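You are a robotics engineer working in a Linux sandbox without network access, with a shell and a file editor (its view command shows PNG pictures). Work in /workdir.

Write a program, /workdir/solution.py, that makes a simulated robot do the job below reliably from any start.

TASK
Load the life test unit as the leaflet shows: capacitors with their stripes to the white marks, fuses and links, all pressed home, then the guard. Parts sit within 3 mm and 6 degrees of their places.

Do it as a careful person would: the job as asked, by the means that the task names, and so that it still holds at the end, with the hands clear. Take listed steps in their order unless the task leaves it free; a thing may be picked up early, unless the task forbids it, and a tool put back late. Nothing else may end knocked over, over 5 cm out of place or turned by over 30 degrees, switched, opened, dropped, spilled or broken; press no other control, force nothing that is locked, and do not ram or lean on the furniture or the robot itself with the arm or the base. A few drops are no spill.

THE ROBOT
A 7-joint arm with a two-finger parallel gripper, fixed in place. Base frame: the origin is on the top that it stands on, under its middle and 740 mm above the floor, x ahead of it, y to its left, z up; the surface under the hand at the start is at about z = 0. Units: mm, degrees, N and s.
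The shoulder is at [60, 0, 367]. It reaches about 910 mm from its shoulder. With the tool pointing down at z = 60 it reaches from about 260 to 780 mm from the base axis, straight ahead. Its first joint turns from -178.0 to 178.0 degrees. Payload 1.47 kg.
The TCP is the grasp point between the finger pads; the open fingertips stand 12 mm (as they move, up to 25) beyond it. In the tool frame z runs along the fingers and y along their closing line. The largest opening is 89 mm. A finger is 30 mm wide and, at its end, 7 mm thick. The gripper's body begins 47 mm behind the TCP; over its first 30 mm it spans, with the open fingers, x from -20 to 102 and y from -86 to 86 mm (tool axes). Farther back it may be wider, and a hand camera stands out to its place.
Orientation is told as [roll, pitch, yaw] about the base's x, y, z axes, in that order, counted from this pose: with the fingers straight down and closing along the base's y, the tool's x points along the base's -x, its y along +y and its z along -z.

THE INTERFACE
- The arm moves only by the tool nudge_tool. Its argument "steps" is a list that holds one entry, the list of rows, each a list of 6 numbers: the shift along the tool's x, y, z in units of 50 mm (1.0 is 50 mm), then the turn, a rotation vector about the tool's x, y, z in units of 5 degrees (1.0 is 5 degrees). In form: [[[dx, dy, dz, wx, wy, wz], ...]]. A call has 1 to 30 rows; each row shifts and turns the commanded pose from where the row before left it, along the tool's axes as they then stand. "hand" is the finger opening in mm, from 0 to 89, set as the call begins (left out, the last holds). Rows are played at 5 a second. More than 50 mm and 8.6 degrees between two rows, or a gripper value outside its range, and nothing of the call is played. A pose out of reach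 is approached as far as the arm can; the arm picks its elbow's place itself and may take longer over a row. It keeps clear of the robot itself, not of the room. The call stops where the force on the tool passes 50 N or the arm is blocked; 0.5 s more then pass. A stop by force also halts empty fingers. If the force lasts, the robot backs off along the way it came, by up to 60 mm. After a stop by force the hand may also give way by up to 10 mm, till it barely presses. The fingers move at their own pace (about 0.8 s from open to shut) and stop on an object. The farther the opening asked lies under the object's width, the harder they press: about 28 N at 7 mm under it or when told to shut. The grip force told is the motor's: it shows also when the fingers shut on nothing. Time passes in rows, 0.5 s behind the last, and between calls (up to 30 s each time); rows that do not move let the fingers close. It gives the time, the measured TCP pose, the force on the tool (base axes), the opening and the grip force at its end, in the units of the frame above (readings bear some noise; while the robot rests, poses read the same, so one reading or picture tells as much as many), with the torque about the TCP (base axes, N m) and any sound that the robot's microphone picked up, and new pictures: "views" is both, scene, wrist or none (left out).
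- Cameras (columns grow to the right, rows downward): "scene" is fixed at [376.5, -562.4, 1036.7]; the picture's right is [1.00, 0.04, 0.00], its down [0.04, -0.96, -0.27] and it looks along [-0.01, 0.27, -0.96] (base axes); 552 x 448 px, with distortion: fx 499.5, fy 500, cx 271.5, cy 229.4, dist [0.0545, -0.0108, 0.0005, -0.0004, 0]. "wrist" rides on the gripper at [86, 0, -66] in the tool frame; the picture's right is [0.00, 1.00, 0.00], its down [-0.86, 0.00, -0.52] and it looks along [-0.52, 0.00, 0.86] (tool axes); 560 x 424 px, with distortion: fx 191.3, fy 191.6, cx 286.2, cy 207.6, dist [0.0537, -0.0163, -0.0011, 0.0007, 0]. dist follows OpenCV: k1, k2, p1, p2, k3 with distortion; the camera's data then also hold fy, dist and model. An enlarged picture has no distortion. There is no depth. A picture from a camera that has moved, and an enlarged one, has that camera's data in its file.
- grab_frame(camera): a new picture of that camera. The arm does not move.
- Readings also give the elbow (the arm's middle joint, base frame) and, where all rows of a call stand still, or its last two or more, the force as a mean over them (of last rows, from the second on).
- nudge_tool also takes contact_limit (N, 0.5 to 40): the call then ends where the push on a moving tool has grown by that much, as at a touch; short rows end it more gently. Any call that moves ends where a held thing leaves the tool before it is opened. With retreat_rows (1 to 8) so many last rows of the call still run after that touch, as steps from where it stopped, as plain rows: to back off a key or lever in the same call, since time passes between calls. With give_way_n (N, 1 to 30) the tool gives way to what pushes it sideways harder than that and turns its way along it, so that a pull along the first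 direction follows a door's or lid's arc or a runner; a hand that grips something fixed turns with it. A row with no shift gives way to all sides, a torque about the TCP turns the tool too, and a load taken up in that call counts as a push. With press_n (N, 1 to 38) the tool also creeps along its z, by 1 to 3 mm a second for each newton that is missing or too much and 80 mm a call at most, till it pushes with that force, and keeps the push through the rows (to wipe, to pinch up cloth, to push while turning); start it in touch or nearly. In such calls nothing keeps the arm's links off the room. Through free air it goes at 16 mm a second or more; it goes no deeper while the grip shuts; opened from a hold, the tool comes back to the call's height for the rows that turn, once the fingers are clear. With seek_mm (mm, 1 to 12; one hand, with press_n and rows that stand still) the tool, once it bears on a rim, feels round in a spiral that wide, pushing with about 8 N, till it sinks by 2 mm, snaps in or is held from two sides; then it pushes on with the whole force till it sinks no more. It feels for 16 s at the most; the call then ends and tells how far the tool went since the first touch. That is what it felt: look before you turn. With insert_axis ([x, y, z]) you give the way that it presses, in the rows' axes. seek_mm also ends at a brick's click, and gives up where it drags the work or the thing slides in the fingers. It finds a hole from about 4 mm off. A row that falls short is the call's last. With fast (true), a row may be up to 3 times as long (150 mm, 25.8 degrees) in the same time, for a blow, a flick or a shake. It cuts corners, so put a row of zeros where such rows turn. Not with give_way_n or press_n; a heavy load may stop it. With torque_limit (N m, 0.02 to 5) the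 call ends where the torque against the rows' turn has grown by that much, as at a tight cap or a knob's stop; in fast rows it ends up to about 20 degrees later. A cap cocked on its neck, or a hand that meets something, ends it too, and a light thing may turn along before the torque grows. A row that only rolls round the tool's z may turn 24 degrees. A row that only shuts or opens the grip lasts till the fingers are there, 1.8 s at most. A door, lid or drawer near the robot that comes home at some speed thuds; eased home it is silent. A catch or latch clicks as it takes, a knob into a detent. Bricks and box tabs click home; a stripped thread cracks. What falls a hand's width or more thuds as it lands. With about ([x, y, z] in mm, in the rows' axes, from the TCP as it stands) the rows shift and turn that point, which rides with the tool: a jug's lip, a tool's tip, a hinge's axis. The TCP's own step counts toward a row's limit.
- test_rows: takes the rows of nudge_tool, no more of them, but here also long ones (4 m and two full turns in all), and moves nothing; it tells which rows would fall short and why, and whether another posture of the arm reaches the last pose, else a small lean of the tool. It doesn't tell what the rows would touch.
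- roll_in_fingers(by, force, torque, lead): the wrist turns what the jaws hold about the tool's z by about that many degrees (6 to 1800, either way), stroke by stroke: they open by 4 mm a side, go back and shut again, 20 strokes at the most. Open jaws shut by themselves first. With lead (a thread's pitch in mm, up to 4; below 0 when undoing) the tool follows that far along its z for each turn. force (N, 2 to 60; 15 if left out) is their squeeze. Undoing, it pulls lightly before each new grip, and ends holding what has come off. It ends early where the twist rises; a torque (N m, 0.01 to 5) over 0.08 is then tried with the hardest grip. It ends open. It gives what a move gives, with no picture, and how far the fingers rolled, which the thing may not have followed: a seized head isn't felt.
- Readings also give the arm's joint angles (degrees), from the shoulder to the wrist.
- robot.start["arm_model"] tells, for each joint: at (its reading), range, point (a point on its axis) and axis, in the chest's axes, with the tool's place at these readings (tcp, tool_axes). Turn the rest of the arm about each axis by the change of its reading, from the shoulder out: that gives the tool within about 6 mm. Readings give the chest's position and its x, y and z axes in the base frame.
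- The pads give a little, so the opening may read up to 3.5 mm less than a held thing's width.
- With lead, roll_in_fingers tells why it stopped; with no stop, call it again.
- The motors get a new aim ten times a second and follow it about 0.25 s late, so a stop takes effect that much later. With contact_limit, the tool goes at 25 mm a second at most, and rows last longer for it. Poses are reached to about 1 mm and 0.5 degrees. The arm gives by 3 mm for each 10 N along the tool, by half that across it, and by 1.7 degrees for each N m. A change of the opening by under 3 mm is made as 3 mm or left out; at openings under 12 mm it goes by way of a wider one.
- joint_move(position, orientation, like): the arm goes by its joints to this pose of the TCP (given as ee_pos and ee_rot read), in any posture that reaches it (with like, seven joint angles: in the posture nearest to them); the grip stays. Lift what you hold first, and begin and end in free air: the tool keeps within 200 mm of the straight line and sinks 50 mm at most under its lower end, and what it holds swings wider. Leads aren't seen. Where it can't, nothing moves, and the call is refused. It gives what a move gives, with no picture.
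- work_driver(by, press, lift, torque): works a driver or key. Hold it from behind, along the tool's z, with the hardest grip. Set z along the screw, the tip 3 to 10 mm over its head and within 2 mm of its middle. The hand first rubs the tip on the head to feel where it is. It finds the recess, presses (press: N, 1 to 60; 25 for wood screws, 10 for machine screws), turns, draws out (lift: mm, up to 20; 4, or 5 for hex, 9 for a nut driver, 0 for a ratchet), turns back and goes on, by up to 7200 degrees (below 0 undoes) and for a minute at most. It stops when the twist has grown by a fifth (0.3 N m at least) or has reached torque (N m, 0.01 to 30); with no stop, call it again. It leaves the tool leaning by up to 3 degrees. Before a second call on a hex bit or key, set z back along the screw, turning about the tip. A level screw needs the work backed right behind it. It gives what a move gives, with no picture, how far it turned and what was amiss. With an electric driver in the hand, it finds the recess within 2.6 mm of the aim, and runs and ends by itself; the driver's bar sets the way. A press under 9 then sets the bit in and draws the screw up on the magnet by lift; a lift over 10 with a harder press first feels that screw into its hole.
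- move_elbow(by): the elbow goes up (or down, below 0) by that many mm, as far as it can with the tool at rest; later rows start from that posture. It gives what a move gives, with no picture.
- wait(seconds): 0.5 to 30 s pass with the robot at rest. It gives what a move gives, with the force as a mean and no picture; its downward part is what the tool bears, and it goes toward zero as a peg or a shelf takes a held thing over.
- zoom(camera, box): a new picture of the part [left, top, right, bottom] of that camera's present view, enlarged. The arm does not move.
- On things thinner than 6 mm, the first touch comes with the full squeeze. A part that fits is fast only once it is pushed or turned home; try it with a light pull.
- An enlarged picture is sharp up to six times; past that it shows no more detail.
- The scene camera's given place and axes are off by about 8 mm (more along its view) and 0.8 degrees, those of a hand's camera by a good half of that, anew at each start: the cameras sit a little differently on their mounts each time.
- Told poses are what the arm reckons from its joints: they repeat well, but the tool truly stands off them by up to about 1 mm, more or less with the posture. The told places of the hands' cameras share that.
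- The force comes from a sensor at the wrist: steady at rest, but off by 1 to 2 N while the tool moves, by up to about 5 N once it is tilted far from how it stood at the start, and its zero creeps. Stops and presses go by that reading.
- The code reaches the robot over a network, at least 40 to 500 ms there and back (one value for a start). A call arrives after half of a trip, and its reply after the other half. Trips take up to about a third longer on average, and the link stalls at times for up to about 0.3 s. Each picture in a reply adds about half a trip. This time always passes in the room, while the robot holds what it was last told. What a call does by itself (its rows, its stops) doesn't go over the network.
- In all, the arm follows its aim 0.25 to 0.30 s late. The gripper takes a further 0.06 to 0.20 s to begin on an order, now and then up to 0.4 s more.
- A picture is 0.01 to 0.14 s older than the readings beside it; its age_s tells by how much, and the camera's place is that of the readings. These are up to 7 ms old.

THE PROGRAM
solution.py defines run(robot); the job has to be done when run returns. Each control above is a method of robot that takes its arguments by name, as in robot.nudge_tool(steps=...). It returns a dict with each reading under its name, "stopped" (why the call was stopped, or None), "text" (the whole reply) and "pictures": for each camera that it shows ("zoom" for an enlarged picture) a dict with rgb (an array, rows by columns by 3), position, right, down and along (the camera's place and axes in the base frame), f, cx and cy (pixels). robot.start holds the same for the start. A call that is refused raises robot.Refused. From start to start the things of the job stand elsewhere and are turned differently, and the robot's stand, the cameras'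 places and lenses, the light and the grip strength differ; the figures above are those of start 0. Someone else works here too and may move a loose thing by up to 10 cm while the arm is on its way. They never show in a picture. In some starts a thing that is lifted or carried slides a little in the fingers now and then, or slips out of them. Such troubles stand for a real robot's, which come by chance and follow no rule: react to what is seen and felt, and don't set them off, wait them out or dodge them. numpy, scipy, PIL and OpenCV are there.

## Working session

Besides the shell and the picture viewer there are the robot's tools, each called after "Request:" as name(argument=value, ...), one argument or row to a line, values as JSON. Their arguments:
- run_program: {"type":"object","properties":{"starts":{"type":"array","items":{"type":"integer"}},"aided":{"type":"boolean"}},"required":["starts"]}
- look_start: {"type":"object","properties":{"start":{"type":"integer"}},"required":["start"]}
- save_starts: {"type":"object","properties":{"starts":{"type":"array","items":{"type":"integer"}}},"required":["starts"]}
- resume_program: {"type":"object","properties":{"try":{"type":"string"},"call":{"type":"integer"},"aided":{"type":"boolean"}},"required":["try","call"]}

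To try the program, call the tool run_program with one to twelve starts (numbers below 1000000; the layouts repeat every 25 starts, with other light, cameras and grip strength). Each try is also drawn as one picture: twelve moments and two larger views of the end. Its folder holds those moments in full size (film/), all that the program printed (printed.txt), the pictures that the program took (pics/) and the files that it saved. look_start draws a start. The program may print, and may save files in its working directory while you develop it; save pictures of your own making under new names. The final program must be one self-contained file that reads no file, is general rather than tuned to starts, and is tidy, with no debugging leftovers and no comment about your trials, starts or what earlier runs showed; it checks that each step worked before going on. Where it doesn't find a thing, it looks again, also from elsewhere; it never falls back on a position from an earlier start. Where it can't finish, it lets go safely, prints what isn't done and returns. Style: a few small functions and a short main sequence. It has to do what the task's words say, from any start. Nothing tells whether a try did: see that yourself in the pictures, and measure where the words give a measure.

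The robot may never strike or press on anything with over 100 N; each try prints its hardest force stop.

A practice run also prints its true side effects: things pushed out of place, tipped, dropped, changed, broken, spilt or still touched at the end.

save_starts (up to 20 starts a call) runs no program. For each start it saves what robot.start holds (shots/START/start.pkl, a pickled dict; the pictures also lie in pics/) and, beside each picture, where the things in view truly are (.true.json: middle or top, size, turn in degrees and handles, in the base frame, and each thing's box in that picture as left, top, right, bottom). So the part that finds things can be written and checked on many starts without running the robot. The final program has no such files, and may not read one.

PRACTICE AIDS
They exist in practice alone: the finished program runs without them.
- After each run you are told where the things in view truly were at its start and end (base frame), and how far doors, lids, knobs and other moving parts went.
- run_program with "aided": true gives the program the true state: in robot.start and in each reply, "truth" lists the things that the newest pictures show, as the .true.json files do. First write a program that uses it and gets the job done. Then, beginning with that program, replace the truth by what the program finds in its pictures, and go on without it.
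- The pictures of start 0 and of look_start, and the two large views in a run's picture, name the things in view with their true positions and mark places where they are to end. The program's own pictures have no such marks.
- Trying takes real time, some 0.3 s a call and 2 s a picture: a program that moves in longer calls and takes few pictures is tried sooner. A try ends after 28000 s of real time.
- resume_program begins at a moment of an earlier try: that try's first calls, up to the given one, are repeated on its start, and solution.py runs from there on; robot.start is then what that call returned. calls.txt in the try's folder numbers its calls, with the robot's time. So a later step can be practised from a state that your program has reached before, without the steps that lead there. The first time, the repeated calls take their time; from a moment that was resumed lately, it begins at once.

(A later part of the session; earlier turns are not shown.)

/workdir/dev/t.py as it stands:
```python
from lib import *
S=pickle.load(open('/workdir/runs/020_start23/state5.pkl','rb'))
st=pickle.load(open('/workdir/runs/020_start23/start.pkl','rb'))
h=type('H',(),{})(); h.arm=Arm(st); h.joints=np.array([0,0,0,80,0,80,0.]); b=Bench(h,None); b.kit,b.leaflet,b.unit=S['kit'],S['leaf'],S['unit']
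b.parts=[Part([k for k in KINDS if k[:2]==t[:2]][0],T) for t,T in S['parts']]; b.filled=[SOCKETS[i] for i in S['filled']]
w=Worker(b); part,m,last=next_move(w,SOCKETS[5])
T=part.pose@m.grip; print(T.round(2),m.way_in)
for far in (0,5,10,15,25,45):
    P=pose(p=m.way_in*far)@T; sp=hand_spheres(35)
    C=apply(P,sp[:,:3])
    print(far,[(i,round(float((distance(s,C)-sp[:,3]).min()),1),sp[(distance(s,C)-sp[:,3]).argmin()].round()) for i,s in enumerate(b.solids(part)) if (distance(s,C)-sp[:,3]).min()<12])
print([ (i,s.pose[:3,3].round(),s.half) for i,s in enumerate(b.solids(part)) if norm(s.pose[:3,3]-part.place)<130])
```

```bash
cd /workdir; cat src/h_bench.py src/j_job.py
```

```text
# ---------------------------------------------------------------- what is where

class Part:
    def __init__(self, kind, T):
        self.kind, self.pose = kind, T

    @property
    def place(self):
        return self.pose[:3, 3]


class Bench:
    """The robot's picture of the bench, and the looks that keep it true."""

    def __init__(self, hand, eye):
        self.hand, self.eye = hand, eye
        self.unit = self.kit = self.leaflet = None
        self.level = 0.0
        self.parts, self.filled, self.views, self.rejected = [], [], [], []

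    def floor(self):
        return [block(self.kit, 0, 0, 4000, 4000, -200, 0)] + kit_solids(self.kit)[:1]

    def fitted_solids(self):
        return [part_solids(socket.kind, seat(self.unit, socket))[0] for socket in self.filled]

    def obstacles(self, *left_out):
        return (kit_solids(self.kit)[1:] + unit_solids(self.unit) + self.fitted_solids() + leaflet_solids(self.leaflet) + STAND
                + [solid for part in self.parts if part not in left_out for solid in part_solids(part.kind, part.pose)])

    def solids(self, *left_out):
        return self.floor() + self.obstacles(*left_out)

    def glance(self):
        """Rough places of the unit, the board and the leaflet from the scene camera."""
        view = self.eye.scene()
        score, unit = search_unit(view, flat(*view.at_height(view.centre, 0)[:2], 0), 450)
        if score < 0.3:
            raise Setback("the unit is not in the scene picture")
        self.unit, self.kit = unit, search_kit([view], unit)[1]
        self.leaflet = search_leaflet([view], self.kit)[1] @ shift(y=-25)

    def calibrate(self):
        views, seen = [], []

        def fresh(tools):
            return -np.minimum(np.min([apart(T, tools)[1] for T in seen], 0), 75) / 25 if seen else 0

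        for sights in [[sight(0, 0)]] + [[sight(28, bearing + d) for d in (-25, 0, 25)] for bearing in range(0, 360, 90)]:
            with suppress(Setback):
                views.append(self.eye.look(apply(self.unit, [(0, -10, 35)])[0], 215, sights, [240, 280], self.solids(), fresh))
                seen.append(self.hand.pose)
        self.eye.mount, self.unit, self.eye.gains = calibrate(views, self.unit)
        self.level = np.clip(self.unit[2, 3], -1.5, 1.5)

    def find_unit(self):
        """Look at the unit anew; tells how far it has shifted."""
        before = unit = self.unit
        landmarks = [mark for socket in SOCKETS for mark in socket_landmarks(socket)[socket in self.filled:]]
        for _ in range(3):
            view = self.eye.look(apply(unit, [(0, -10, 35)])[0], 240, sights_round(0, 12), [250, 300], self.solids(),
                                 screens=self.solids(*self.loose(GUARD)))
            score, rough = search_unit(view, unit, 110, np.arange(-30, 31, 5))
            far, angle = apart(unit, rough)
            note("find_unit", score, far, angle)
            if far > 2 or angle > 1.2:
                unit = rough
            if score > 0.3 and far < 25:
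                self.unit = align([view], unit, landmarks, (3, 1.5), 1)
                return apart(before, self.unit)[0]
        raise Setback("the unit is not where it was")

    def survey(self, leans=(0, 15, 30), aside=0):
        """Picture the whole board and the table round it."""
        self.views, self.rejected = [], []
        for x, y in [(-280, -85), (-280, 150), (0, 150), (0, -85), (280, -85), (280, 150)]:
            with suppress(Setback):
                point = apply(self.kit, [(x + aside, y, 15)])[0]
                self.views.append(self.eye.look(point, 380, sights_round(*leans), [330, 400], self.solids()))
        if len(self.views) < 3:
            raise Setback("the board can't be looked over")
        guess = flat(*self.kit[:2, 3], heading(self.kit), self.level)
        self.kit = align(self.views, search_kit(self.views, guess, 110, np.arange(-12, 13, 3))[1], holder_landmarks(), (5, 2.5))
        self.leaflet = search_leaflet(self.views, self.kit)[1]

    def measure(self, kind, place, radius=16):
        """Look at a part from several sides till its pose is sure."""
        views, used = [], []

        def fresh(tools):
            sights = place - (tools @ self.eye.on_tool)[:, :3, 3]
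            return 25 * np.maximum(sights / norm(sights)[:, None] @ np.transpose(used) - 0.72, 0).max(1) if used else 0

        while len(views) < 5:
            views.append(self.eye.look(place, 50 + 2 * radius, sights_round(0, 15, 32, 45), [190, 240], self.solids(), fresh))
            used.append((place - views[-1].pose[:3, 3]) / norm(place - views[-1].pose[:3, 3]))
            if len(views) < 2:
                continue
            fit = fit_part(views, kind, place, radius)
            lowest = apply(fit.pose, shape_of(kind).skin[:, :3])[:, 2].min()
            good = (fit.support > 0.7) & (fit.colour.max() > 0.35) & (lowest > (35 if kind is GUARD else -4.5))
            note("measure", kind, fit, views)
            if good.sum() >= 2 and kind is GUARD:
                T, level = self.settled(fit.pose)
                if level or len(views) > 3:
                    return T
            elif good.sum() >= 2 and (fit.margin > 230 or len(views) > 3):
                return fit.pose
            if not good.any() and (len(views) > 2 or fit.colour.max() < 0.2 or lowest < -7):
                break
        raise Setback(f"no {name_of(kind)} is there")

    def settled(self, T):
        """The guard's pose from that of its handle, and whether it stands level on the table or the board."""
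        for z in self.level + GUARD_DROP + np.array([0, BOARD_TOP]):
            if abs(z - T[2, 3]) < 4 and abs(T[2, 2]) > np.cos(np.radians(6)):
                return flat(*T[:2, 3], heading(T), z), True
        return T @ turn("x", 180 * (T[2, 2] < 0)), False

    def remeasure(self, part):
        self.parts.remove(part)
        part.pose = self.measure(part.kind, part.place)
        self.parts.append(part)

    def loose(self, kind):
        return [part for part in self.parts if part.kind is kind]

    def lacking(self, kind):
        """How many parts of this kind are neither fitted nor known."""
        wanted = 1 if kind is GUARD else sum(socket.kind is kind and socket not in self.filled for socket in SOCKETS)
        return wanted - len(self.loose(kind))

    def spots(self, kind, on_unit=False):
        """The places in the last survey that look like a part of this kind, likeliest first."""
        unit, fitted = unit_solids(self.unit), self.fitted_solids()
        if kind is GUARD:
            heights, fixed = [72, 92, 110, 128, 146], unit[7:10] + fitted[6:9]
        else:
            heights, fixed = ([50], unit[7:12] + fitted) if on_unit else ([19], unit[:7] + fitted)
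        others = fixed + leaflet_solids(self.leaflet) + STAND + kit_solids(self.kit)[1:] * (kind is LINK and not on_unit)
        others += [part_solids(part.kind, part.pose)[0] for part in self.parts if part.kind is not kind]
        places = spot_parts(self.views, kind, self.kit, heights, others)
        return places[distance(unit[0], places) < 25] if on_unit else places

    def find(self, kind, on_unit=False):
        """Measure the likeliest places till no part of this kind is lacking."""
        if self.lacking(kind) <= 0:
            return
        for place in self.spots(kind, on_unit)[:self.lacking(kind) + len(self.loose(kind)) + 3]:
            taken = [part.place for part in self.parts if part.kind is not GUARD] + [p for k, p in self.rejected if k is kind]
            if self.lacking(kind) <= 0 or any(norm((place - p)[:2]) < 14 for p in taken):
                continue
            self.rejected.append((kind, place))
            with suppress(Setback):
                T = self.measure(kind, place)
                known = [part.place for part in self.parts] + [solid.pose[:3, 3] for solid in self.fitted_solids()]
                if all(norm(T[:3, 3] - p) > 8 for p in known):
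                    self.parts.append(Part(kind, T))

    def take_stock(self):
        """Look the bench over, forget the parts that have left their places and find all that are lacking."""
        for leans, aside in [((0, 15, 30), 0), ((15, 30), 70), ((30, 40), -70)]:
            self.survey(leans, aside)
            for kind in KINDS:
                places = self.spots(kind)[:12, :2] if self.loose(kind) else []
                self.parts = [part for part in self.parts if part.kind is not kind or (norm(places - part.place[:2]) < 11).any()]
            for on_unit in (False, True):
                for kind in KINDS:
                    self.find(kind, on_unit)
            note("stock", [(name_of(kind), self.lacking(kind)) for kind in KINDS if self.lacking(kind)])
            if not any(self.lacking(kind) > 0 for kind in KINDS):
                return


# ---------------------------------------------------------------- deciding the next move

def free_of(kind, goals, solids, gap):
    """Those goals at and over which the part keeps this gap from the solids."""
    points = np.vstack([apply(solid.pose, grid(*(np.linspace(-h, h, max(5, int(h / 9))) for h in solid.half)))
                        for solid in part_solids(kind, np.eye(4))])
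    for rise in (0, HOVER):
        goals = goals[clearance(apply(shift(z=rise) @ goals, points), np.zeros(len(points)), solids) > gap]
    return goals


def socket_goals(unit, socket):
    """A capacitor goes to its seat in the grip; a fuse or link, either way round, only with the ends of its pins."""
    home = seat(unit, socket)
    if socket.kind.family == "capacitor":
        return Goals(home[None], np.zeros(1), 16)
    return Goals(home @ shift(z=socket.kind.pin_length - LEAD_IN) @ turn("z", [0, 180]), np.zeros(2), 60)


def ring_goals(bench, part):
    """Upright on a free ring, where the hand can then take the capacitor from above."""
    solids = bench.obstacles(part)
    rings = np.array([bench.kit @ shift(x, y, RING_TOP + part.kind.size[2] / 2) for x, y, _ in RINGS])
    rings = free_of(part.kind, rings, solids[len(RINGS):], 4)
    tools = rings @ shift(z=part.kind.size[2] / 2) @ pose(DOWN)
    costs = bench.hand.arm.postures(tools, solids, bench.hand.joints)[1] / 2 + strain(tools) if len(rings) else np.zeros(0)
    rings, costs = rings[np.isfinite(costs)], costs[np.isfinite(costs)]
    return Goals((rings[:, None] @ turn("z", np.arange(0, 360, 30))).reshape(-1, 4, 4), np.repeat(costs, 12), 60)


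def free_places(bench, part):
    """Poses on the board, with their costs, in which the hand can take the lying part at a slant from its top end."""
    kind, solids = part.kind, bench.obstacles(part)
    x, y, yaw = grid(np.arange(-315, 316, 30), np.arange(-130, 131, 26), np.arange(0, 360, 30)).T
    places = bench.kit @ flat(x, y, yaw, BOARD_TOP + kind.size[1] / 2)
    places = free_of(kind, places @ turn("x", 90), solids, 16)
    tools = [places @ turn("x", -45) @ turn("z", 90) @ pose(DOWN) @ shift(z=-22) @ turn("z", roll) for roll in (0, 180)]
    gaps = [hand_gaps(shift(z=8) @ tool, np.full(len(tool), kind.size[0]), 14, solids, False) for tool in tools]
    far = norm(places[:, :3, 3] - part.place)
    costs = strain(tools[0]) + 4 * ramp(gaps[0], 8, 0) + 4 * ramp(gaps[1], 8, 0) + far / 400 + 3 * (far < 45)
    best = np.argsort(costs + 0.5 * RANDOM.random(len(costs)))[:24]
    return places[best], costs[best]


def on_board(bench, kind, poses):
    lowest = apply(poses, shape_of(kind).edges[:, :3])[..., 2].min(-1)
    return shift(z=bench.kit[2, 3] + BOARD_TOP - lowest) @ poses


def lying_goals(bench, part):
    """Lying on a free place with any side up; a part that stands on its head may also be tipped past its balance there."""
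    kind, (places, costs) = part.kind, free_places(bench, part)
    rolls = turn("z", np.arange(0, 360, 15) - levelling(kind, part.pose) if kind.family == "capacitor" else [0, 180])
    if part.pose[2, 2] < -0.8:
        places, costs = np.concatenate([places, places @ turn("x", 35)]), np.r_[costs, costs + 2]
    return Goals(on_board(bench, kind, (places[:, None] @ rolls).reshape(-1, 4, 4)), np.repeat(costs, len(rolls)), 60)


def shifted_goals(bench, part):
    """On a free place, but with the same side up as now."""
    places, costs = free_places(bench, part)
    bearings = [np.degrees(np.arctan2(T[..., 1, 2], T[..., 0, 2])) for T in (places, part.pose)]
    poses = flat(places[:, 0, 3], places[:, 1, 3], bearings[0] - bearings[1]) @ pose(part.pose[:3, :3])
    return Goals(on_board(bench, part.kind, poses), costs, 60)


def guard_rest_goals(bench, guard):
    """Elsewhere on the board; being hollow, the guard may stand over empty holders."""
    board, *holders = kit_solids(bench.kit)
    x, y, yaw = grid(np.arange(-280, 281, 20), np.arange(-105, 106, 15), np.arange(0, 360, 90)).T
    places = bench.kit @ flat(x, y, yaw, BOARD_TOP + GUARD_DROP)
    length, width, _ = part_solids(GUARD, np.eye(4))[1].half
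    rim = np.vstack([grid(np.linspace(-length, length, 25), [-width, width], [-GUARD_DROP]),
                     grid([-length, length], np.linspace(-width, width, 15), [-GUARD_DROP])])
    rims, far = apply(places, rim), norm(places[:, :3, 3] - guard.place)
    good = (far > 90) & (distance(board, rims).max(1) < 5) & (clearance(rims, np.zeros(len(rim)), holders) > 8)
    places = free_of(GUARD, places[good], bench.obstacles(guard)[len(holders):], 10)
    return Goals(places, norm(places[:, :3, 3] - guard.place) / 200, 25)


def cheapest(worker, parts, goals_for, grips_for=firm_grips):
    """The part with the cheapest move to its goals, and that move; None if there is none."""
    bench, moves = worker.bench, []
    for part in parts:
        goals = goals_for(bench, part)
        if len(goals.pose):
            moves.append((part, plan_move(worker.hand, grips_for(part), part.pose, goals, bench.floor(), bench.obstacles(part), worker.misses)))
    return min(((part, move) for part, move in moves if move), key=lambda pair: pair[1].cost, default=None)


def clearing_move(worker, parts):
    """A move that takes one of these parts to a free place."""
    if parts and parts[0].kind is GUARD:
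        return cheapest(worker, parts, guard_rest_goals)
    choice = cheapest(worker, parts, lying_goals)
    if choice and choice[1].cost < 11:
        return choice
    pinch = cheapest(worker, parts, shifted_goals, pinches)
    return min(filter(None, (choice, pinch)), key=lambda pair: pair[1].cost, default=None)


def neighbours(bench, parts):
    """The other loose things close to these parts, nearest first."""
    def gap(other):
        return min(distance(solid, part.place) for solid in part_solids(other.kind, other.pose) for part in parts if part is not other)

    return sorted((other for other in bench.parts if parts != [other] and gap(other) < 70), key=gap)


def blockers(bench, socket):
    """The loose parts that lie in or over this socket; before them the guard, if it lies over any socket."""
    body, sockets = part_solids(socket.kind, seat(bench.unit, socket))[0], apply(bench.unit, [s[1:] for s in SOCKETS])
    shaft = Solid(shift(z=20) @ body.pose, body.half + [0, 0, 20], body.round)
    return ([guard for guard in bench.loose(GUARD) if distance(part_solids(GUARD, guard.pose)[1], sockets).min() < 24]
            + [part for part in bench.parts if distance(shaft, apply(part.pose, shape_of(part.kind).skin[:, :3])).min() < 3])


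def next_move(worker, socket, detours):
    """The part to move next, its move, and whether that ends in the socket.

    A roundabout way is taken only where the straighter ones are hard, and less readily after each detour.
    """
    bench = worker.bench
    parts = blockers(bench, socket)[:1] or bench.loose(socket.kind)
    if not parts:
        raise Setback(f"no {name_of(socket.kind)} is to be found")
    ways = [(2, clearing_move, parts)] + [(4, clearing_move, [other]) for other in neighbours(bench, parts)]
    if parts[0].kind is socket.kind:
        by_ring = [(1, cheapest, parts, ring_goals)] if socket.kind.family == "capacitor" else []
        ways = [(0, cheapest, parts, lambda *_: socket_goals(bench.unit, socket))] + by_ring + ways
    best, least = None, np.inf
    for rank, plan, *arguments in ways:
        surcharge = 2 * rank * (1 + detours)
        choice = least > 9 + surcharge and plan(worker, *arguments)
        if choice and choice[1].cost + surcharge < least:
            best, least = (*choice, rank == 0), choice[1].cost + surcharge
    if not best:
        raise Setback(f"there is no way to take the {name_of(parts[0].kind)}")
    return best


# ---------------------------------------------------------------- the job

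def stands_in(part, home, most_high):
    """Whether the part stands in its socket, a capacitor with its stripe to the mark, at most so high over its seat."""
    off = untwist(inverse(home @ turn("z", [0] if part.kind.family == "capacitor" else [0, 180])) @ part.pose)
    return bool(((norm(off[:, :2]) < 3) & (off[:, 2] < most_high) & (np.abs(off[:, 5]) < 7) & (norm(off[:, 3:5]) < 9)).any())


def advance(worker, socket, detours):
    """Make the next move towards filling this socket; returns the part if it now stands in there."""
    bench = worker.bench
    part, move, last = next_move(worker, socket, detours)
    note("MOVE", socket, part.kind, part.place, last, move.firm, move.cost, lean_of(part.pose @ move.grip), lean_of(move.goal @ move.grip), (move.goal @ move.grip)[2, 0], move.goal, move.width, move.opening)
    try:
        if last:
            before = bench.unit
            if bench.find_unit() > 4:
                raise Setback("the unit has been moved")
            worker.plug(part, move._replace(goal=bench.unit @ inverse(before) @ move.goal), socket)
            return part
        worker.set_down(part, move)
    except Moved:
        pass
    bench.remeasure(part)
    return None


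def fill(worker, socket):
    """Bring a part into this socket, by way of a ring or a free place where needed, and press it home."""
    bench = worker.bench
    part = next((part for part in bench.loose(socket.kind) if stands_in(part, seat(bench.unit, socket), 10)), None)
    for detours in range(10):
        part = part or advance(worker, socket, detours)
        for _ in range(2 if part else 0):
            if worker.press(part, socket) and stands_in(part, seat(bench.unit, socket), 3.5):
                bench.parts.remove(part)
                bench.filled.append(socket)
                return
            bench.find_unit()
            bench.remeasure(part)
            if not stands_in(part, seat(bench.unit, socket), 10):
                break
        part = None
    raise Setback(f"the {name_of(socket.kind)} would not go home")


def cover(worker):
    bench = worker.bench
    if not bench.loose(GUARD):
        raise Setback("the guard is not to be found")
    guard = bench.loose(GUARD)[0]
    bench.remeasure(guard)
    with suppress(Setback):  # a guard that has fallen on the unit may hide it
        bench.find_unit()
    goals = guard_seats(bench.unit)
    if np.less(apart(goals, guard.pose), [[3], [5]]).all(0).any():
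        return
    choice = cheapest(worker, [guard], lambda *_: Goals(goals, np.zeros(2), 25))
    if not choice:
        raise Setback("there is no way to take the guard")
    worker.cover(*choice)


def set_up(worker):
    hand, bench = worker.hand, worker.bench
    hand.line(shift(z=max(0, 380 - hand.pose[2, 3])) @ hand.pose, 40)
    bench.glance()
    bench.calibrate()
    bench.take_stock()


def look_elsewhere(worker):
    """Swing the arm to another place, so that the scene camera sees what it has hidden."""
    target = turn("z", RANDOM.uniform(-70, 70)) @ pose(DOWN, (400, 0, 420))
    worker.hand.travel(target, [block(np.eye(4), 0, 0, 4000, 4000, -200, 300)])


def recover(worker):
    worker.back_off()
    with suppress(Setback):
        worker.bench.find_unit()
    worker.bench.take_stock()


def persist(worker, step, *arguments, tries=12):
    """Try a step till it works, looking everything over after each setback."""
    for _ in range(tries):
        try:
            step(worker, *arguments)
            return True
        except TROUBLES as trouble:
            print("Setback:", trouble)
            note("SETBACK", trouble, "" if isinstance(trouble, Setback) else _tb.format_exc())
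        try:
            (look_elsewhere if step is set_up else recover)(worker)
        except TROUBLES as trouble:
            print("Setback:", trouble)
            note("SETBACK in recovery", trouble, "" if isinstance(trouble, Setback) else _tb.format_exc())
        if time.monotonic() > worker.deadline:
            break
    return False


def run(robot):
    hand = Hand(robot)
    worker = Worker(Bench(hand, Eye(hand)))
    done = (persist(worker, set_up) and all(persist(worker, fill, socket) for socket in SOCKETS)
            and persist(worker, cover))
    with suppress(Setback):
        hand.line(shift(z=80) @ hand.pose, contact_limit=10)
    undone = [name_of(socket.kind) for socket in SOCKETS if socket not in worker.bench.filled] + ["guard"]
    print("The unit is loaded and its guard is on." if done else "Not fitted: " + ", ".join(undone))
```

```bash
cd /workdir; cat src/i_work.py
```

```text
# ---------------------------------------------------------------- handling a part

def resting(T):
    """A prior for a part that lies as before, but may have been shifted and turned on the bench."""
    def residuals(poses, trust):
        change = poses - T
        return np.c_[1.5 * change[:, 2, 3], 15 * change[:, 2, :3], 0.1 * trust * change[:, :2, 3], 3 * trust * change[:, 0, :3]]
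    return residuals


def clamped(kind, tool, grip, lens):
    """A prior for a part that is squared by the pads, but may have slid and tipped a little between them."""
    ray = inverse(grip)[:3, 3] - lens

    def residuals(poses, trust):
        held = inverse(tool) @ poses
        change = held - inverse(grip)
        square = held[:, 1, 2:3] if kind.family == "capacitor" else (held[:, :3, :3] @ grip[:3, 1])[:, ::2]
        return np.c_[20 * square, change[:, :3, 3] * [0.25 * trust, 0.2, 0.25 * trust], 1.8 * trust * change[:, :3, 3] @ ray / norm(ray),
                     25 * change[:, :3, 2], 25 * change[:, :3, 0]]
    return residuals


class Worker:
    """Takes parts up, puts them down and presses them home."""

    def __init__(self, bench):
        self.bench, self.hand, self.eye = bench, bench.hand, bench.eye
        self.part = self.grip = self.first_grip = self.width = self.firm = self.put = None
        self.way_out, self.misses = UP, []
        self.deadline = time.monotonic() + PATIENCE

    @property
    def held_pose(self):
        return self.hand.pose @ inverse(self.grip)

    @property
    def holding(self):
        return self.part is not None and self.hand.width > (self.width - 3 if self.firm else 0.55 * self.width)

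    def height_over(self, goal):
        return (self.held_pose - goal)[2, 3]

    def glide(self, target, pace=20.0):
        """A straight move that has to meet nothing; a jolt may stop it once."""
        if self.hand.line(target, pace, contact_limit=7) and self.hand.line(target, pace / 4, contact_limit=7):
            raise Setback("the hand met something")
        if self.part and not self.holding:
            raise Setback("the part has slipped out")

    def settle(self, target):
        """Go to the target, and once more by what is then missing."""
        self.glide(target)
        self.hand.rest()
        far, angle = apart(self.hand.pose, target)
        note("settle", untwist(inverse(target) @ self.hand.pose).round(2))
        if far > 3 or angle > 2:
            raise Setback("the hand did not get to its place")
        if far > 0.6 or angle > 0.4:
            self.hand.aim = self.hand.pose
            self.glide(target)

    def take(self, part, move):
        hand = self.hand
        self.misses.append(part.pose @ move.grip)
        hand.grip(move.opening)
        hand.travel(pose(p=move.way_in * HOVER) @ part.pose @ move.grip, self.bench.solids(), move.postures[0])
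        zero = hand.rest()
        view = self.eye.snap(part.place, 100 if part.kind is GUARD else 80)
        fit = refit(view, part.kind, part.pose, resting(part.pose), 2)
        far, angle = apart(part.pose, fit.pose)
        note("hover", part.kind, fit, far, angle, [view])
        if fit.support < 0.45 or far > 3.5 or angle > 7:
            self.misses.pop()
            raise Moved(part)
        if part.kind is not GUARD:
            part.pose = pose(p=(fit.pose - part.pose)[:3, 3] * [1, 1, 0]) @ part.pose
        tool, self.way_out = part.pose @ move.grip, move.way_in
        hand.line(pose(p=move.way_in * 8) @ tool, contact_limit=4)
        stopped = hand.line(tool, 1.5, contact_limit=3) and hand.line(tool, 1.5, contact_limit=3)
        note("down", bool(stopped), (hand.pose - tool)[:3, 3], hand.reading["ft_force"], probe(hand, move.way_in) if stopped else "")
        if (hand.pose - tool)[:3, 3] @ move.way_in > 3:
            raise Setback("the fingers did not get down to the part")
        if stopped:
            hand.line(pose(p=0.8 * move.way_in) @ hand.pose)
        hand.grip(0)
        note("grip", hand.width, move.width, hand.reading["grasp_force"], hand.reading["ft_force"])
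        if not (-3.5 if move.firm else -0.45 * move.width) < hand.width - move.width < (2 if move.firm else 4):
            raise Setback("the grip is not on the part")
        self.part, self.width, self.firm, self.put = part, hand.width, move.firm, move.goal @ move.grip
        self.bench.parts.remove(part)
        self.hold(inverse(part.pose) @ hand.pose)
        self.first_grip = self.grip
        self.draw_up(move.way_in, zero)
        hand.line(pose(p=move.way_in * (HOVER - 13)) @ hand.aim, 10)
        self.check_hold()
        self.misses.pop()

    def draw_up(self, way, zero):
        """Lift the part off its place; if it is caught, ease it loose with a steady light pull."""
        hand = self.hand
        clear = pose(p=13 * way) @ hand.aim
        if not hand.line(clear, 1.5, contact_limit=4):
            return
        for _ in range(100):
            pull = (zero - hand.wrench)[:3] @ way
            note("  pull", (clear - hand.pose)[:3, 3] @ way, pull, hand.width)
            if pull < 3 and (clear - hand.pose)[:3, 3] @ way < 1:
                return
            hand.step(pose(p=way * np.clip((5.5 - pull) / 2.5, -1, 2)) @ hand.aim)
        raise Setback(f"the {name_of(self.part.kind)} is caught")

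    def hold(self, grip):
        self.grip = grip
        corners = grid(*[np.linspace(-1, 1, 7 if self.part.kind is GUARD else 3)] * 3)
        points = [apply(solid.pose, corners * solid.half) for solid in part_solids(self.part.kind, inverse(grip))]
        self.hand.load = np.insert(np.vstack(points), 3, 1.0, axis=1)

    def check_hold(self):
        """See how the part sits in the fingers now."""
        self.hand.rest()
        if not self.holding:
            raise Setback("the part has slipped out")
        if not self.firm:
            return
        kind, expected = self.part.kind, self.hand.pose @ inverse(self.first_grip)
        view = self.eye.snap(expected[:3, 3], 70)
        tool = self.eye.tool_at(view)
        fit = refit(view, kind, expected, clamped(kind, tool, self.first_grip, self.eye.on_tool[:3, 3]), 3)
        note("held", kind, fit, untwist(inverse(expected) @ fit.pose).round(1), [view])
        if fit.support < (0.3 if kind is GUARD else 0.5):
            raise Setback("the part in the fingers can't be made out")
        seen = inverse(fit.pose) @ tool
        far, angle = apart(self.first_grip, seen)
        if far > 2.5 or angle > (6 if kind is GUARD else 4):
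            self.first_grip = seen
        self.hold(self.first_grip if kind is GUARD else seen)

    def carry(self, move, back=0):
        """Bring the held part over its goal; if the arm can, so much farther back along the tool."""
        hand, backs, solids = self.hand, np.array([back, back / 2, 0, 0]), self.bench.solids()
        aboves = shift(z=HOVER - backs / 2 + [0, 0, 0, 25]) @ move.goal @ self.grip @ shift(z=-backs)
        postures, arrived = hand.arm.solve(aboves, np.tile(move.postures[1], (4, 1)), 15)
        best = np.argmax(np.minimum(hand.arm.gaps(postures, hand.spheres, solids), 5) + 100 * arrived)
        hand.travel(aboves[best], solids, postures[best] if arrived[best] else None)
        self.way_out = UP
        self.check_hold()

    def sight_socket(self, socket):
        """The socket's offset as seen from this posture, and the covariance of what stays unsure in the aim."""
        unit = self.bench.unit
        middle = apply(unit, [socket[1:]])[0]
        view = self.eye.snap(middle, 90)
        points, pixels = spot(view, unit, socket_landmarks(socket), 4)
        ray = middle - view.pose[:3, 3]
        along = np.outer(ray[:2], ray[:2]) / norm(ray) ** 2
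        offset, spread = np.zeros(2), 1.0 * np.eye(2) + 1.5 * along
        if len(points):
            seen = np.mean([view.at_height(u, p[2]) - p for p, u in zip(apply(unit, points), pixels)], 0)[:2]
            offset, spread = seen - (1 - ramp(-ray[2] / norm(ray), 0.4, 0.7)) * along @ seen, 0.3 * np.eye(2) + 1.5 * along
        note("sight", socket, len(points), offset, -ray[2] / norm(ray), [view])
        return shift(*offset), spread

    def bear_down(self, most, zero, steps):
        """Push down step by step with up to `most` newtons, yielding the force after each step.

        The arm gives outwards under a load, so it aims inwards by as much; it yields to sideways force and to twist.
        """
        hand, load, foreseen = self.hand, np.zeros(6), 0
        inwards = (hand.arm.points[0] - hand.pose[:3, 3]) * [1, 1, 0]
        for _ in range(steps):
            depth = np.clip((most - load[2]) / 2.5, -0.5, 2.2)
            growth = load[2] + depth - foreseen
            foreseen += growth
            way = 0.28 * growth * inwards / norm(inwards) + 0.25 * load[:3] * [1, 1, 0] - depth * UP
            middle, spin = hand.pose[:3, 3], 0.0
            if self.part:
                middle = self.held_pose[:3, 3]
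                torque = load[5] + np.cross(hand.pose[:3, 3] - middle, load[:3])[2] / 1000
                spin = np.clip(10 * torque, -1, 1) * (0.15 if self.part.kind is GUARD else 1)
            if hand.step(pose(p=middle + way) @ turn("z", spin) @ pose(p=-middle) @ hand.aim):
                return
            load = hand.wrench - zero
            yield load[2]

    def peck(self, aim, rim):
        """Lower the part till it touches. The force reading wavers on the move, so a light stop is tried again."""
        for force, above in ((1.5, -np.inf), (3.5, rim - 3), (3.5, rim + 1.5)):
            if self.height_over(aim) > above:
                self.hand.line(shift(z=rim - 7) @ aim @ self.grip, 0.6, contact_limit=force)
                note("peck", force, (self.held_pose - self.goal)[:3, 3], bool(self.hand.reading["stopped"]), self.hand.wrench.round(2))
        return self.height_over(aim)

    def feel_in(self, goal, rim, play, spread):
        """Peck at the likeliest places till the part sinks in; a miss stands about `rim` mm above the goal."""
        hand, places = self.hand, grid(*[np.arange(-4.5, 4.6, 0.25)] * 2)
        chance = (1 + (places @ np.linalg.inv(spread) * places).sum(1) / 5) ** -3.5
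        covers = np.exp(-0.5 * (norm(places[:, None] - places) / (0.8 * play)) ** 2)
        self.glide(shift(z=rim + 18) @ goal @ self.grip)
        self.settle(shift(z=rim + 3.5) @ goal @ self.grip)
        zero, touches = hand.rest(), [rim, rim]
        note(setattr(self, "goal", goal))
        for count in range(PECKS):
            aim = shift(*places[(covers @ chance).argmax()]) @ goal
            if count:
                hand.line(shift(z=max(2, rim + 2.5 - self.height_over(goal))) @ hand.aim, 3)
                if count % 8 == 0:
                    self.check_hold()
                hand.aim, tool = hand.pose, aim @ self.grip
                hand.line(pose(tool[:3, :3], np.r_[tool[:2, 3], hand.pose[2, 3]]))
            height, top = self.peck(aim, rim), np.median(touches)
            at = (self.held_pose - goal)[:2, 3]
            if rim - 3 < height < top - 0.6:
                for step, _ in enumerate(self.bear_down(7, zero, 9)):
                    note("  ease", untwist(inverse(goal) @ hand.aim @ inverse(self.grip)).round(1), untwist(inverse(goal) @ self.held_pose).round(1), (hand.wrench - zero).round(2))
                    if self.height_over(goal) < rim - 3 or (step > 2 and self.height_over(goal) > top - 1):
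                        break
            if self.height_over(goal) < rim - 3:
                return
            if height > rim + 3 or not self.holding:
                break
            touches.append(height)
            chance *= 1 - 0.9 * np.exp(-0.5 * (norm(places - at) / play) ** 4)
        raise Setback(f"the {name_of(self.part.kind)} does not go in")

    def sink(self, goal, force):
        """Lower the held part till it bears, a little past the goal at most; tells how high it stays."""
        for _ in range(3):
            self.hand.line(shift(z=-self.height_over(goal) - 3) @ self.hand.pose, 0.8, contact_limit=force)
            note("sink", (self.held_pose - goal)[:3, 3], bool(self.hand.reading["stopped"]), self.hand.reading["ft_force"])
            if self.height_over(goal) < 4:
                break
        return self.height_over(goal)

    def release(self, way):
        hand, part = self.hand, self.part
        part.pose = self.held_pose
        hand.grip(self.width + 7)
        self.part, self.way_out, hand.load = None, way, hand.load[:0]
        self.bench.parts.append(part)
        self.glide(pose(p=way * HOVER) @ hand.pose)

    def set_down(self, part, move):
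        """Move a part to a ring or to a free place."""
        self.take(part, move)
        self.carry(move)
        if part.kind.family == "capacitor" and move.goal[2, 2] > 0.9 and move.firm:
            self.feel_in(move.goal, part.kind.pin_length, 2.0, 1.5 * np.eye(2))
        else:
            self.glide(shift(z=11 if move.firm else 18) @ move.goal @ self.grip)
        if self.sink(move.goal, 2) > 7 and move.firm:
            raise Setback(f"the {name_of(part.kind)} does not come down on its place")
        self.release(move.way_out)

    def plug(self, part, move, socket):
        """Bring a part into its socket, as deep as the grip allows."""
        self.take(part, move)
        self.carry(move, 40)
        offset, spread = self.sight_socket(socket)
        goal = offset @ move.goal
        if part.kind.family == "capacitor":
            self.feel_in(goal, COLLAR_TOP - PCB_TOP, 1.0, spread)
        else:
            self.feel_in(goal, LEAD_IN, 0.6, spread)
        self.sink(goal, 14 if lean_of(self.hand.pose) < 25 else 3.5)
        self.release(move.way_out)

    def press(self, part, socket):
        """Press a part home with the shut fingertips; tells whether it went down to its seat."""
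        hand, home, solids = self.hand, seat(self.bench.unit, socket), self.bench.solids()
        tools = home @ shift(z=part.kind.size[2] / 2 + fingertip(0)) @ turn("z", [90, 270, 60, 120, 240, 300, 0, 180]) @ pose(DOWN)
        postures, costs = hand.arm.postures(shift(z=HOVER) @ tools, solids, hand.joints)
        best = np.argmin(costs + [0, 0, 0.2, 0.2, 0.2, 0.2, 1, 1])
        hand.travel(shift(z=HOVER) @ tools[best], solids, postures[best] if np.isfinite(costs[best]) else None)
        self.way_out = UP
        hand.grip(0)
        note("before press", [self.eye.snap(home[:3, 3], 80)])
        self.glide(shift(z=15) @ tools[best])
        hand.line(shift(z=-4) @ tools[best], 1.5, contact_limit=2.5)
        touch = hand.pose
        note("touch", (touch - tools[best])[:3, 3], hand.reading["ft_force"])
        if not hand.reading["stopped"]:
            raise Setback(f"the {name_of(part.kind)} is not in its socket")
        firm = self.push()
        height = (hand.pose - tools[best])[2, 3]
        hand.line(pose(p=(hand.pose - touch)[:3, 3] * [0, 0, 1]) @ touch, 4)
        hand.line(shift(z=HOVER) @ tools[best], 15)
        hand.rest()
        view = self.eye.snap(home[:3, 3], 80)
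        fit = refit(view, part.kind, home, resting(home), 2)
        note("home", part.kind, fit, firm, height, untwist(inverse(home) @ fit.pose).round(1), [view])
        if fit.support > 0.6:
            part.pose = fit.pose
        else:
            self.bench.remeasure(part)
        return firm and abs(height) < 2.6

    def push(self):
        """Push down harder and harder, till a little past a snap or to the full force; tells whether it came to that."""
        hand, start, past_snap = self.hand, self.hand.pose[:3, 3], 0
        for force in self.bear_down(40, hand.rest(), 24):
            note("  push", (hand.aim[:3, 3] - start).round(1), (hand.pose[:3, 3] - start).round(1), hand.wrench[:3].round(1), hand.reading.get("heard"))
            past_snap += past_snap > 0 or "snap" in hand.reading["text"]
            if force > 37.5 or past_snap > 2:
                return True
            if norm((hand.pose[:3, 3] - start)[:2]) > 5:
                break
        return past_snap > 0 or bool(hand.reading["stopped"])

    def cover(self, guard, move):
        """Set the guard down between its tabs."""
        self.take(guard, move)
        self.carry(move)
        self.settle(shift(z=TAB_TOP - PCB_TOP + 12) @ move.goal @ self.grip)
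        zero, borne = self.hand.rest(), 0
        if self.sink(move.goal, 2) > TAB_TOP - PCB_TOP + 9:
            raise Setback("the guard meets something above its tabs")
        for force in self.bear_down(9, zero, 14):
            note("  lower", untwist(inverse(move.goal) @ self.held_pose).round(1), self.hand.wrench.round(2), force)
            borne = borne + 1 if force > 5 else 0
            if borne > 2:
                break
        height = self.height_over(move.goal)
        self.hand.line(self.hand.pose)
        self.release(move.way_out)
        self.hand.rest()
        view = self.eye.snap(guard.place, 100)
        fit = refit(view, GUARD, move.goal, resting(move.goal), 2)
        far, angle = apart(move.goal, fit.pose)
        note("home", GUARD, fit, far, angle, [view])
        if height > 4 or fit.support < 0.6 or far > 3 or angle > 4:
            raise Setback("the guard does not sit in its place")

    def back_off(self):
        """After a setback: lay a held part back where it was taken, let go and lift the hand clear."""
        hand = self.hand
        hand.aim = hand.pose
        if self.holding:
            self.misses.append(self.put)
            self.way_out = UP
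            with suppress(Setback):
                hand.line(shift(z=25) @ hand.pose, 5)
                hand.travel(shift(z=HOVER) @ self.part.pose @ self.grip, self.bench.solids())
        if self.holding:
            self.sink(self.part.pose, 2)
        self.part, hand.load = None, hand.load[:0]
        hand.grip(min(hand.width + 7, 89))
        hand.line(pose(p=self.way_out * HOVER) @ hand.pose, contact_limit=10)
```

```bash
cd /workdir; cat dev/g1.py; ls -t dev | head -8; ls -t /tmp/*.py 2>/dev/null | head; ls runs | tail -20; df -h /workdir | tail -1; diff -r src dev/src_034 | grep -c '^[<>]'
```

```text
exec(open('/workdir/dev/lib.py').read())
def pics(run):
    return sorted((int(os.path.basename(f).split('_')[0]),f) for f in glob.glob(f'/workdir/runs/{run}/pics/*zoom.png'))
def load(f,mount=np.eye(4),gains=1.0):
    d=json.load(open(f[:-3]+'json')); d['rgb']=cv2.imread(f)[...,::-1]; return View(d,mount,gains)
def cal(run,unit):
    P=pics(run); return calibrate([load(f) for n,f in P[:5]],unit)
gtest.py
note.py
a.png
cal204.pkl
g1.py
seq.py
cs.py
src_034
/tmp/t.py
/tmp/e.py
/tmp/x.py
033_start34
033_start35
033_start37
033_start42
033_start46
033_start75
034_start200
034_start201
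034_start202
034_start203
034_start204
034_start205
034_start206
034_start207
034_start208
034_start209
034_start210
034_start211
036_start204
037_start204
/dev/vda        252G  8.4G   73G  11% /
97
```

```bash
cd /workdir; diff -r dev/src_034 src; ls -td /tmp/bash_jobs.*/* | head -12
```

```text
diff -r dev/src_034/d_camera.py src/d_camera.py
108,109c108,109
<     def look(self, point, span, sights, ranges, solids, wish=None):
<         """Picture the point from the handiest station that is clear and has a free line of sight."""
---
>     def look(self, point, span, sights, ranges, solids, wish=None, screens=None):
>         """Picture the point from the handiest clear station where no solid, or else none of the screens, hides it."""
113,114c113,114
<         free = (gap_of(hand.spheres, poses, solids + STAND + CLUTTER) > 24) & (clearance(lines, np.zeros(17), solids + STAND) > 8)
<         poses = poses[free]
---
>         in_sight = clearance(lines, np.zeros(17), (screens or solids) + STAND) > 8
>         poses = poses[in_sight & (gap_of(hand.spheres, poses, solids + STAND + CLUTTER) > 24)]
diff -r dev/src_034/e_bench.py src/e_bench.py
195,197c195,196
< def spot_parts(views, kind, kit, height, others):
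<     """Places near the board that look like a part of this kind, best first; `others` are left out."""
<     frame, half, scale = kit @ shift(0, 40, height), (520, 300), 0.5
---
> def likeness(views, masks, kind, frame, half, scale):
>     """How much each place on the frame's plane looks like a lone part; `masks` holds its colour and what is not left out."""
201,203c200,201
<     for view in views:
<         shown = 1 - silhouettes(view, others, 1.5)
<         mask, seen = (view.plan(frame, half, scale, image) for image in (part_mask(view, kind, kit) * shown, shown))
---
>     for view, (colour, shown) in zip(views, masks):
>         mask, seen = (view.plan(frame, half, scale, image) for image in (colour * shown, shown))
211c209,217
<     scores = blur((total / np.maximum(cover, 1) + best) / 2, 1)
---
>     return blur((total / np.maximum(cover, 1) + best) / 2, 1)
> 
> 
> def spot_parts(views, kind, kit, heights, others):
>     """Places near the board, at one of these heights, that look like a part of this kind, best first; `others` are left out."""
>     frame, half, scale = kit @ shift(y=40), (520, 300), 0.5
>     masks = [(part_mask(view, kind, kit), 1 - silhouettes(view, others, 1.5)) for view in views]
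>     layers = np.array([likeness(views, masks, kind, frame @ shift(z=z), half, scale) * 0.94 ** i for i, z in enumerate(heights)])
>     scores, tops = layers.max(0), np.array(heights)[layers.argmax(0)]
213c219
<     places = apply(frame, np.c_[columns / scale - half[0], rows / scale - half[1], 0 * rows])
---
>     places = apply(frame, np.c_[columns / scale - half[0], rows / scale - half[1], tops[rows, columns]])
diff -r dev/src_034/f_fit.py src/f_fit.py
199c199,202
<     """A part in any attitude, or the upright guard, near this place; `margin` is the lead over the reversed pose."""
---
>     """A part in any attitude near this place; `margin` is the lead over the reversed pose.
> 
>     The guard is sought upright, and only with three views or more also tilted.
>     """
203c206,207
<         return sum(evidence.score(poses, width) for evidence in evidences) - 1e4 * (kind is GUARD) * (1 - poses[:, 2, 2] ** 2)
---
>         tipped = np.maximum((1 if len(views) < 3 else 0.5) - poses[:, 2, 2] ** 2, 0) * (kind is GUARD)
>         return sum(evidence.score(poses, width) for evidence in evidences) - 1e4 * tipped
diff -r dev/src_034/h_bench.py src/h_bench.py
58c58
<         before = self.unit
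---
>         before = unit = self.unit
61,63c61,64
<             view = self.eye.look(apply(self.unit, [(0, -10, 35)])[0], 240, sights_round(0, 12), [250, 300], self.solids())
<             score, rough = search_unit(view, self.unit, 110, np.arange(-30, 31, 5))
<             far, angle = apart(self.unit, rough)
---
>             view = self.eye.look(apply(unit, [(0, -10, 35)])[0], 240, sights_round(0, 12), [250, 300], self.solids(),
>                                  screens=self.solids(*self.loose(GUARD)))
>             score, rough = search_unit(view, unit, 110, np.arange(-30, 31, 5))
>             far, angle = apart(unit, rough)
66c67
<                 self.unit = rough
---
>                 unit = rough
68c69
<                 self.unit = align([view], self.unit, landmarks, (3, 1.5), 1)
---
>                 self.unit = align([view], unit, landmarks, (3, 1.5), 1)
100c101
<             good = (fit.support > 0.7) & (fit.colour.max() > 0.35) & (lowest > (45 if kind is GUARD else -4.5))
---
>             good = (fit.support > 0.7) & (fit.colour.max() > 0.35) & (lowest > (35 if kind is GUARD else -4.5))
103,106c104,107
<                 rests = self.level + GUARD_DROP + np.array([0, BOARD_TOP, PCB_TOP])
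<                 z = next((rest for rest in rests if abs(rest - fit.pose[2, 3]) < 4), fit.pose[2, 3])
<                 return flat(*fit.pose[:2, 3], heading(fit.pose), z)
<             if good.sum() >= 2 and (fit.margin > 230 or len(views) > 3):
---
>                 T, level = self.settled(fit.pose)
>                 if level or len(views) > 3:
>                     return T
>             elif good.sum() >= 2 and (fit.margin > 230 or len(views) > 3):
111a113,119
>     def settled(self, T):
>         """The guard's pose from that of its handle, and whether it stands level on the table or the board."""
>         for z in self.level + GUARD_DROP + np.array([0, BOARD_TOP]):
>             if abs(z - T[2, 3]) < 4 and abs(T[2, 2]) > np.cos(np.radians(6)):
>                 return flat(*T[:2, 3], heading(T), z), True
>         return T @ turn("x", 180 * (T[2, 2] < 0)), False
> 
127,130c135,140
<         if on_unit and kind is GUARD:
<             return guard_seats(self.unit)[:1, :3, 3]
<         fixed = unit_solids(self.unit)[7:12] if on_unit else unit_solids(self.unit)[:7] + kit_solids(self.kit)[1:] * (kind is LINK)
<         others = fixed + self.fitted_solids() + leaflet_solids(self.leaflet) + STAND
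---
>         unit, fitted = unit_solids(self.unit), self.fitted_solids()
>         if kind is GUARD:
>             heights, fixed = [72, 92, 110, 128, 146], unit[7:10] + fitted[6:9]
>         else:
>             heights, fixed = ([50], unit[7:12] + fitted) if on_unit else ([19], unit[:7] + fitted)
>         others = fixed + leaflet_solids(self.leaflet) + STAND + kit_solids(self.kit)[1:] * (kind is LINK and not on_unit)
132,133c142,143
<         places = spot_parts(self.views, kind, self.kit, 72 if kind is GUARD else 50 if on_unit else 19, others)
<         return places[distance(unit_solids(self.unit)[0], places) < 25] if on_unit else places
---
>         places = spot_parts(self.views, kind, self.kit, heights, others)
>         return places[distance(unit[0], places) < 25] if on_unit else places
diff -r dev/src_034/i_work.py src/i_work.py
322a323
>         height = self.height_over(move.goal)
330c331
<         if fit.support < 0.6 or far > 3 or angle > 4:
---
>         if height > 4 or fit.support < 0.6 or far > 3 or angle > 4:
diff -r dev/src_034/j_job.py src/j_job.py
111,112c111,112
<     """The loose parts that lie in or over this socket."""
<     body = part_solids(socket.kind, seat(bench.unit, socket))[0]
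---
>     """The loose parts that lie in or over this socket; before them the guard, if it lies over any socket."""
>     body, sockets = part_solids(socket.kind, seat(bench.unit, socket))[0], apply(bench.unit, [s[1:] for s in SOCKETS])
114c114,115
<     return [part for part in bench.parts if distance(shaft, apply(part.pose, shape_of(part.kind).skin[:, :3])).min() < 3]
---
>     return ([guard for guard in bench.loose(GUARD) if distance(part_solids(GUARD, guard.pose)[1], sockets).min() < 24]
>             + [part for part in bench.parts if distance(shaft, apply(part.pose, shape_of(part.kind).skin[:, :3])).min() < 3])
193c194,195
<     bench.find_unit()
---
>     with suppress(Setback):  # a guard that has fallen on the unit may hide it
>         bench.find_unit()
195c197
<     if np.less(apart(goals, guard.pose), [[2.5], [3]]).all(0).any():
---
>     if np.less(apart(goals, guard.pose), [[3], [5]]).all(0).any():
/tmp/bash_jobs.1000/1ae082ce838b
```

```bash
cd /workdir; ls -lt /tmp/*.py; head -60 /tmp/t.py; cat dev/final.py; cat runs/037_start204/printed.txt | cut -c1-300 | tail -30
```

```text
-rw-r--r-- 1 agent agent 1339 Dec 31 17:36 /tmp/t.py
-rw-r--r-- 1 agent agent 3165 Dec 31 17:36 /tmp/e.py
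-rw-r--r-- 1 agent agent  270 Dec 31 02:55 /tmp/x.py
exec(open('/workdir/dev/g1.py').read())
U={200:(393,-300,-45),201:(494,86,-90),202:(393,-300,-45),203:(490,65,0),204:(490,65,0),205:(490,65,0),206:(490,65,0),207:(537,-242,-91),208:(490,65,0),209:(378,-294,39),210:(490,65,0),211:(393,-300,-45)}
G={393:(646,-391),378:(646,-391),537:(370,-17)}; K={393:(414,-279,-45),378:(414,-279,-45),537:(455,-260,-90)}
for s,u in U.items():
    run=f'034_start{s}'; mount,unit,gains=cal(run,flat(*u)); g=np.array(G.get(u[0],(733,180))+(72,),float)
    P=pics(run); b=Bench(None,None); b.unit=unit; b.views=[load(f,mount,gains) for n,f in P[5:11]]
    b.kit=search_kit(b.views,flat(*K.get(u[0],(490,95,0))),110,np.array([0,180]))[1]; b.leaflet=search_leaflet(b.views,b.kit)[1]
    t=time.time(); sp=b.spots(GUARD); print(s,(sp[:3]-g).round().tolist(),round(time.time()-t,1))
# surveys with a dropped guard
mount,unit,gains=pickle.load(open('/workdir/dev/cal204.pkl','rb')); b=Bench(None,None); b.unit=unit; b.kit=flat(490,95,0,-.6); b.filled=list(SOCKETS); b.leaflet=flat(520,335,5)
P=pics('037_start204'); sv=[]
for n,f in P:
    d=json.load(open(f[:-3]+'json')); v=load(f); c=v.at_height(v.size/2,15)
    if v.f/v.depth(c)<1.35: sv.append((n,f))
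    else:
        if len(sv)==6:
            b.views=[load(f,mount,gains) for n,f in sv]; print(sv[0][0],b.spots(GUARD)[:2].round().tolist())
        sv=[]
import ast, glob, re, builtins
text=''.join(open(f).read() for f in sorted(glob.glob('/workdir/src/[a-y]_*.py')))
lines=[l for l in text.split('\n') if not re.match(r'\s*note\(',l)]
text='\n'.join(lines).replace("except Setback as setback:\n            if not splits","except Setback:\n            if not splits")
tree=ast.parse(text)
assert 'note(' not in text and '_tb' not in text
# unused names
defs=set(); uses=set(); attrs=set()
for n in ast.walk(tree):
    if isinstance(n,(ast.FunctionDef,ast.ClassDef)): defs.add(n.name)
    if isinstance(n,ast.Name) and isinstance(n.ctx,ast.Load): uses.add(n.id)
    if isinstance(n,ast.Attribute) and isinstance(n.ctx,ast.Load): uses.add(n.attr)
    if isinstance(n,ast.Attribute) and isinstance(n.ctx,ast.Store): attrs.add(n.attr)
    if isinstance(n,(ast.Import,ast.ImportFrom)): defs|={(a.asname or a.name) for a in n.names}
for n in tree.body:
    if isinstance(n,ast.Assign):
        for t in n.targets: defs|={x.id for x in ast.walk(t) if isinstance(x,ast.Name)}
print('unused top/defs:',sorted(d for d in defs-uses if not d.startswith('__')), 'unused attrs:',sorted(attrs-uses))
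allstore={n.id for n in ast.walk(tree) if isinstance(n,ast.Name) and isinstance(n.ctx,ast.Store)}|{a.arg for n in ast.walk(tree) if isinstance(n,ast.arguments) for a in n.args+n.kwonlyargs+[x for x in (n.vararg,n.kwarg) if x]}|{n.name for n in ast.walk(tree) if isinstance(n,ast.ExceptHandler)}
print('undefined:',sorted({n.id for n in ast.walk(tree) if isinstance(n,ast.Name) and isinstance(n.ctx,ast.Load)}-defs-allstore-set(dir(builtins))))
for f in ast.walk(tree):
    if isinstance(f,ast.FunctionDef):
        st={n.id for n in ast.walk(f) if isinstance(n,ast.Name) and isinstance(n.ctx,ast.Store)}|{a.arg for a in f.args.args}|{n.name for n in ast.walk(f) if isinstance(n,ast.ExceptHandler) and n.name}
        ld={n.id for n in ast.walk(f) if isinstance(n,ast.Name) and isinstance(n.ctx,ast.Load)}
        u=st-ld-{'_','self'}
        if u: print('unused local in',f.name,u)
open('/workdir/solution.py','w').write(text.rstrip('\n')+'\n')
print(len(lines),'lines; longest',max(map(len,lines)))
first {'centre': [489.0, 95.0, 202.0], 'yaw': 0.0, 'tilt': 0}
True {'centre': [490.0, 96.0, 72.0], 'yaw': 0.0, 'tilt': 0} 1 2809.1
drop (60, 20, 8, 135) {'centre': [553.0, 113.0, 77.0], 'yaw': 10.0, 'tilt': 6} -> True {'centre': [490.0, 96.0, 72.0], 'yaw': 0.0, 'tilt': 0} setbacks 4 t 774
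drop (25, 10, 0, 140) {'centre': [518.0, 109.0, 94.0], 'yaw': 4.0, 'tilt': 12} -> True {'centre': [490.0, 96.0, 72.0], 'yaw': 0.0, 'tilt': 0} setbacks 1 t 401
drop (130, 50, 0, 150) {'centre': [622.0, 148.0, 64.0], 'yaw': -6.0, 'tilt': 9} -> True {'centre': [490.0, 95.0, 72.0], 'yaw': 0.0, 'tilt': 0} setbacks 0 t 144
drop (30, -35, 20, 145) {'centre': [507.0, 63.0, 101.0], 'yaw': 27.0, 'tilt': 6} -> False {'centre': [569.0, 45.0, 75.0], 'yaw': 3.0, 'tilt': 5} setbacks 5 t 936
```

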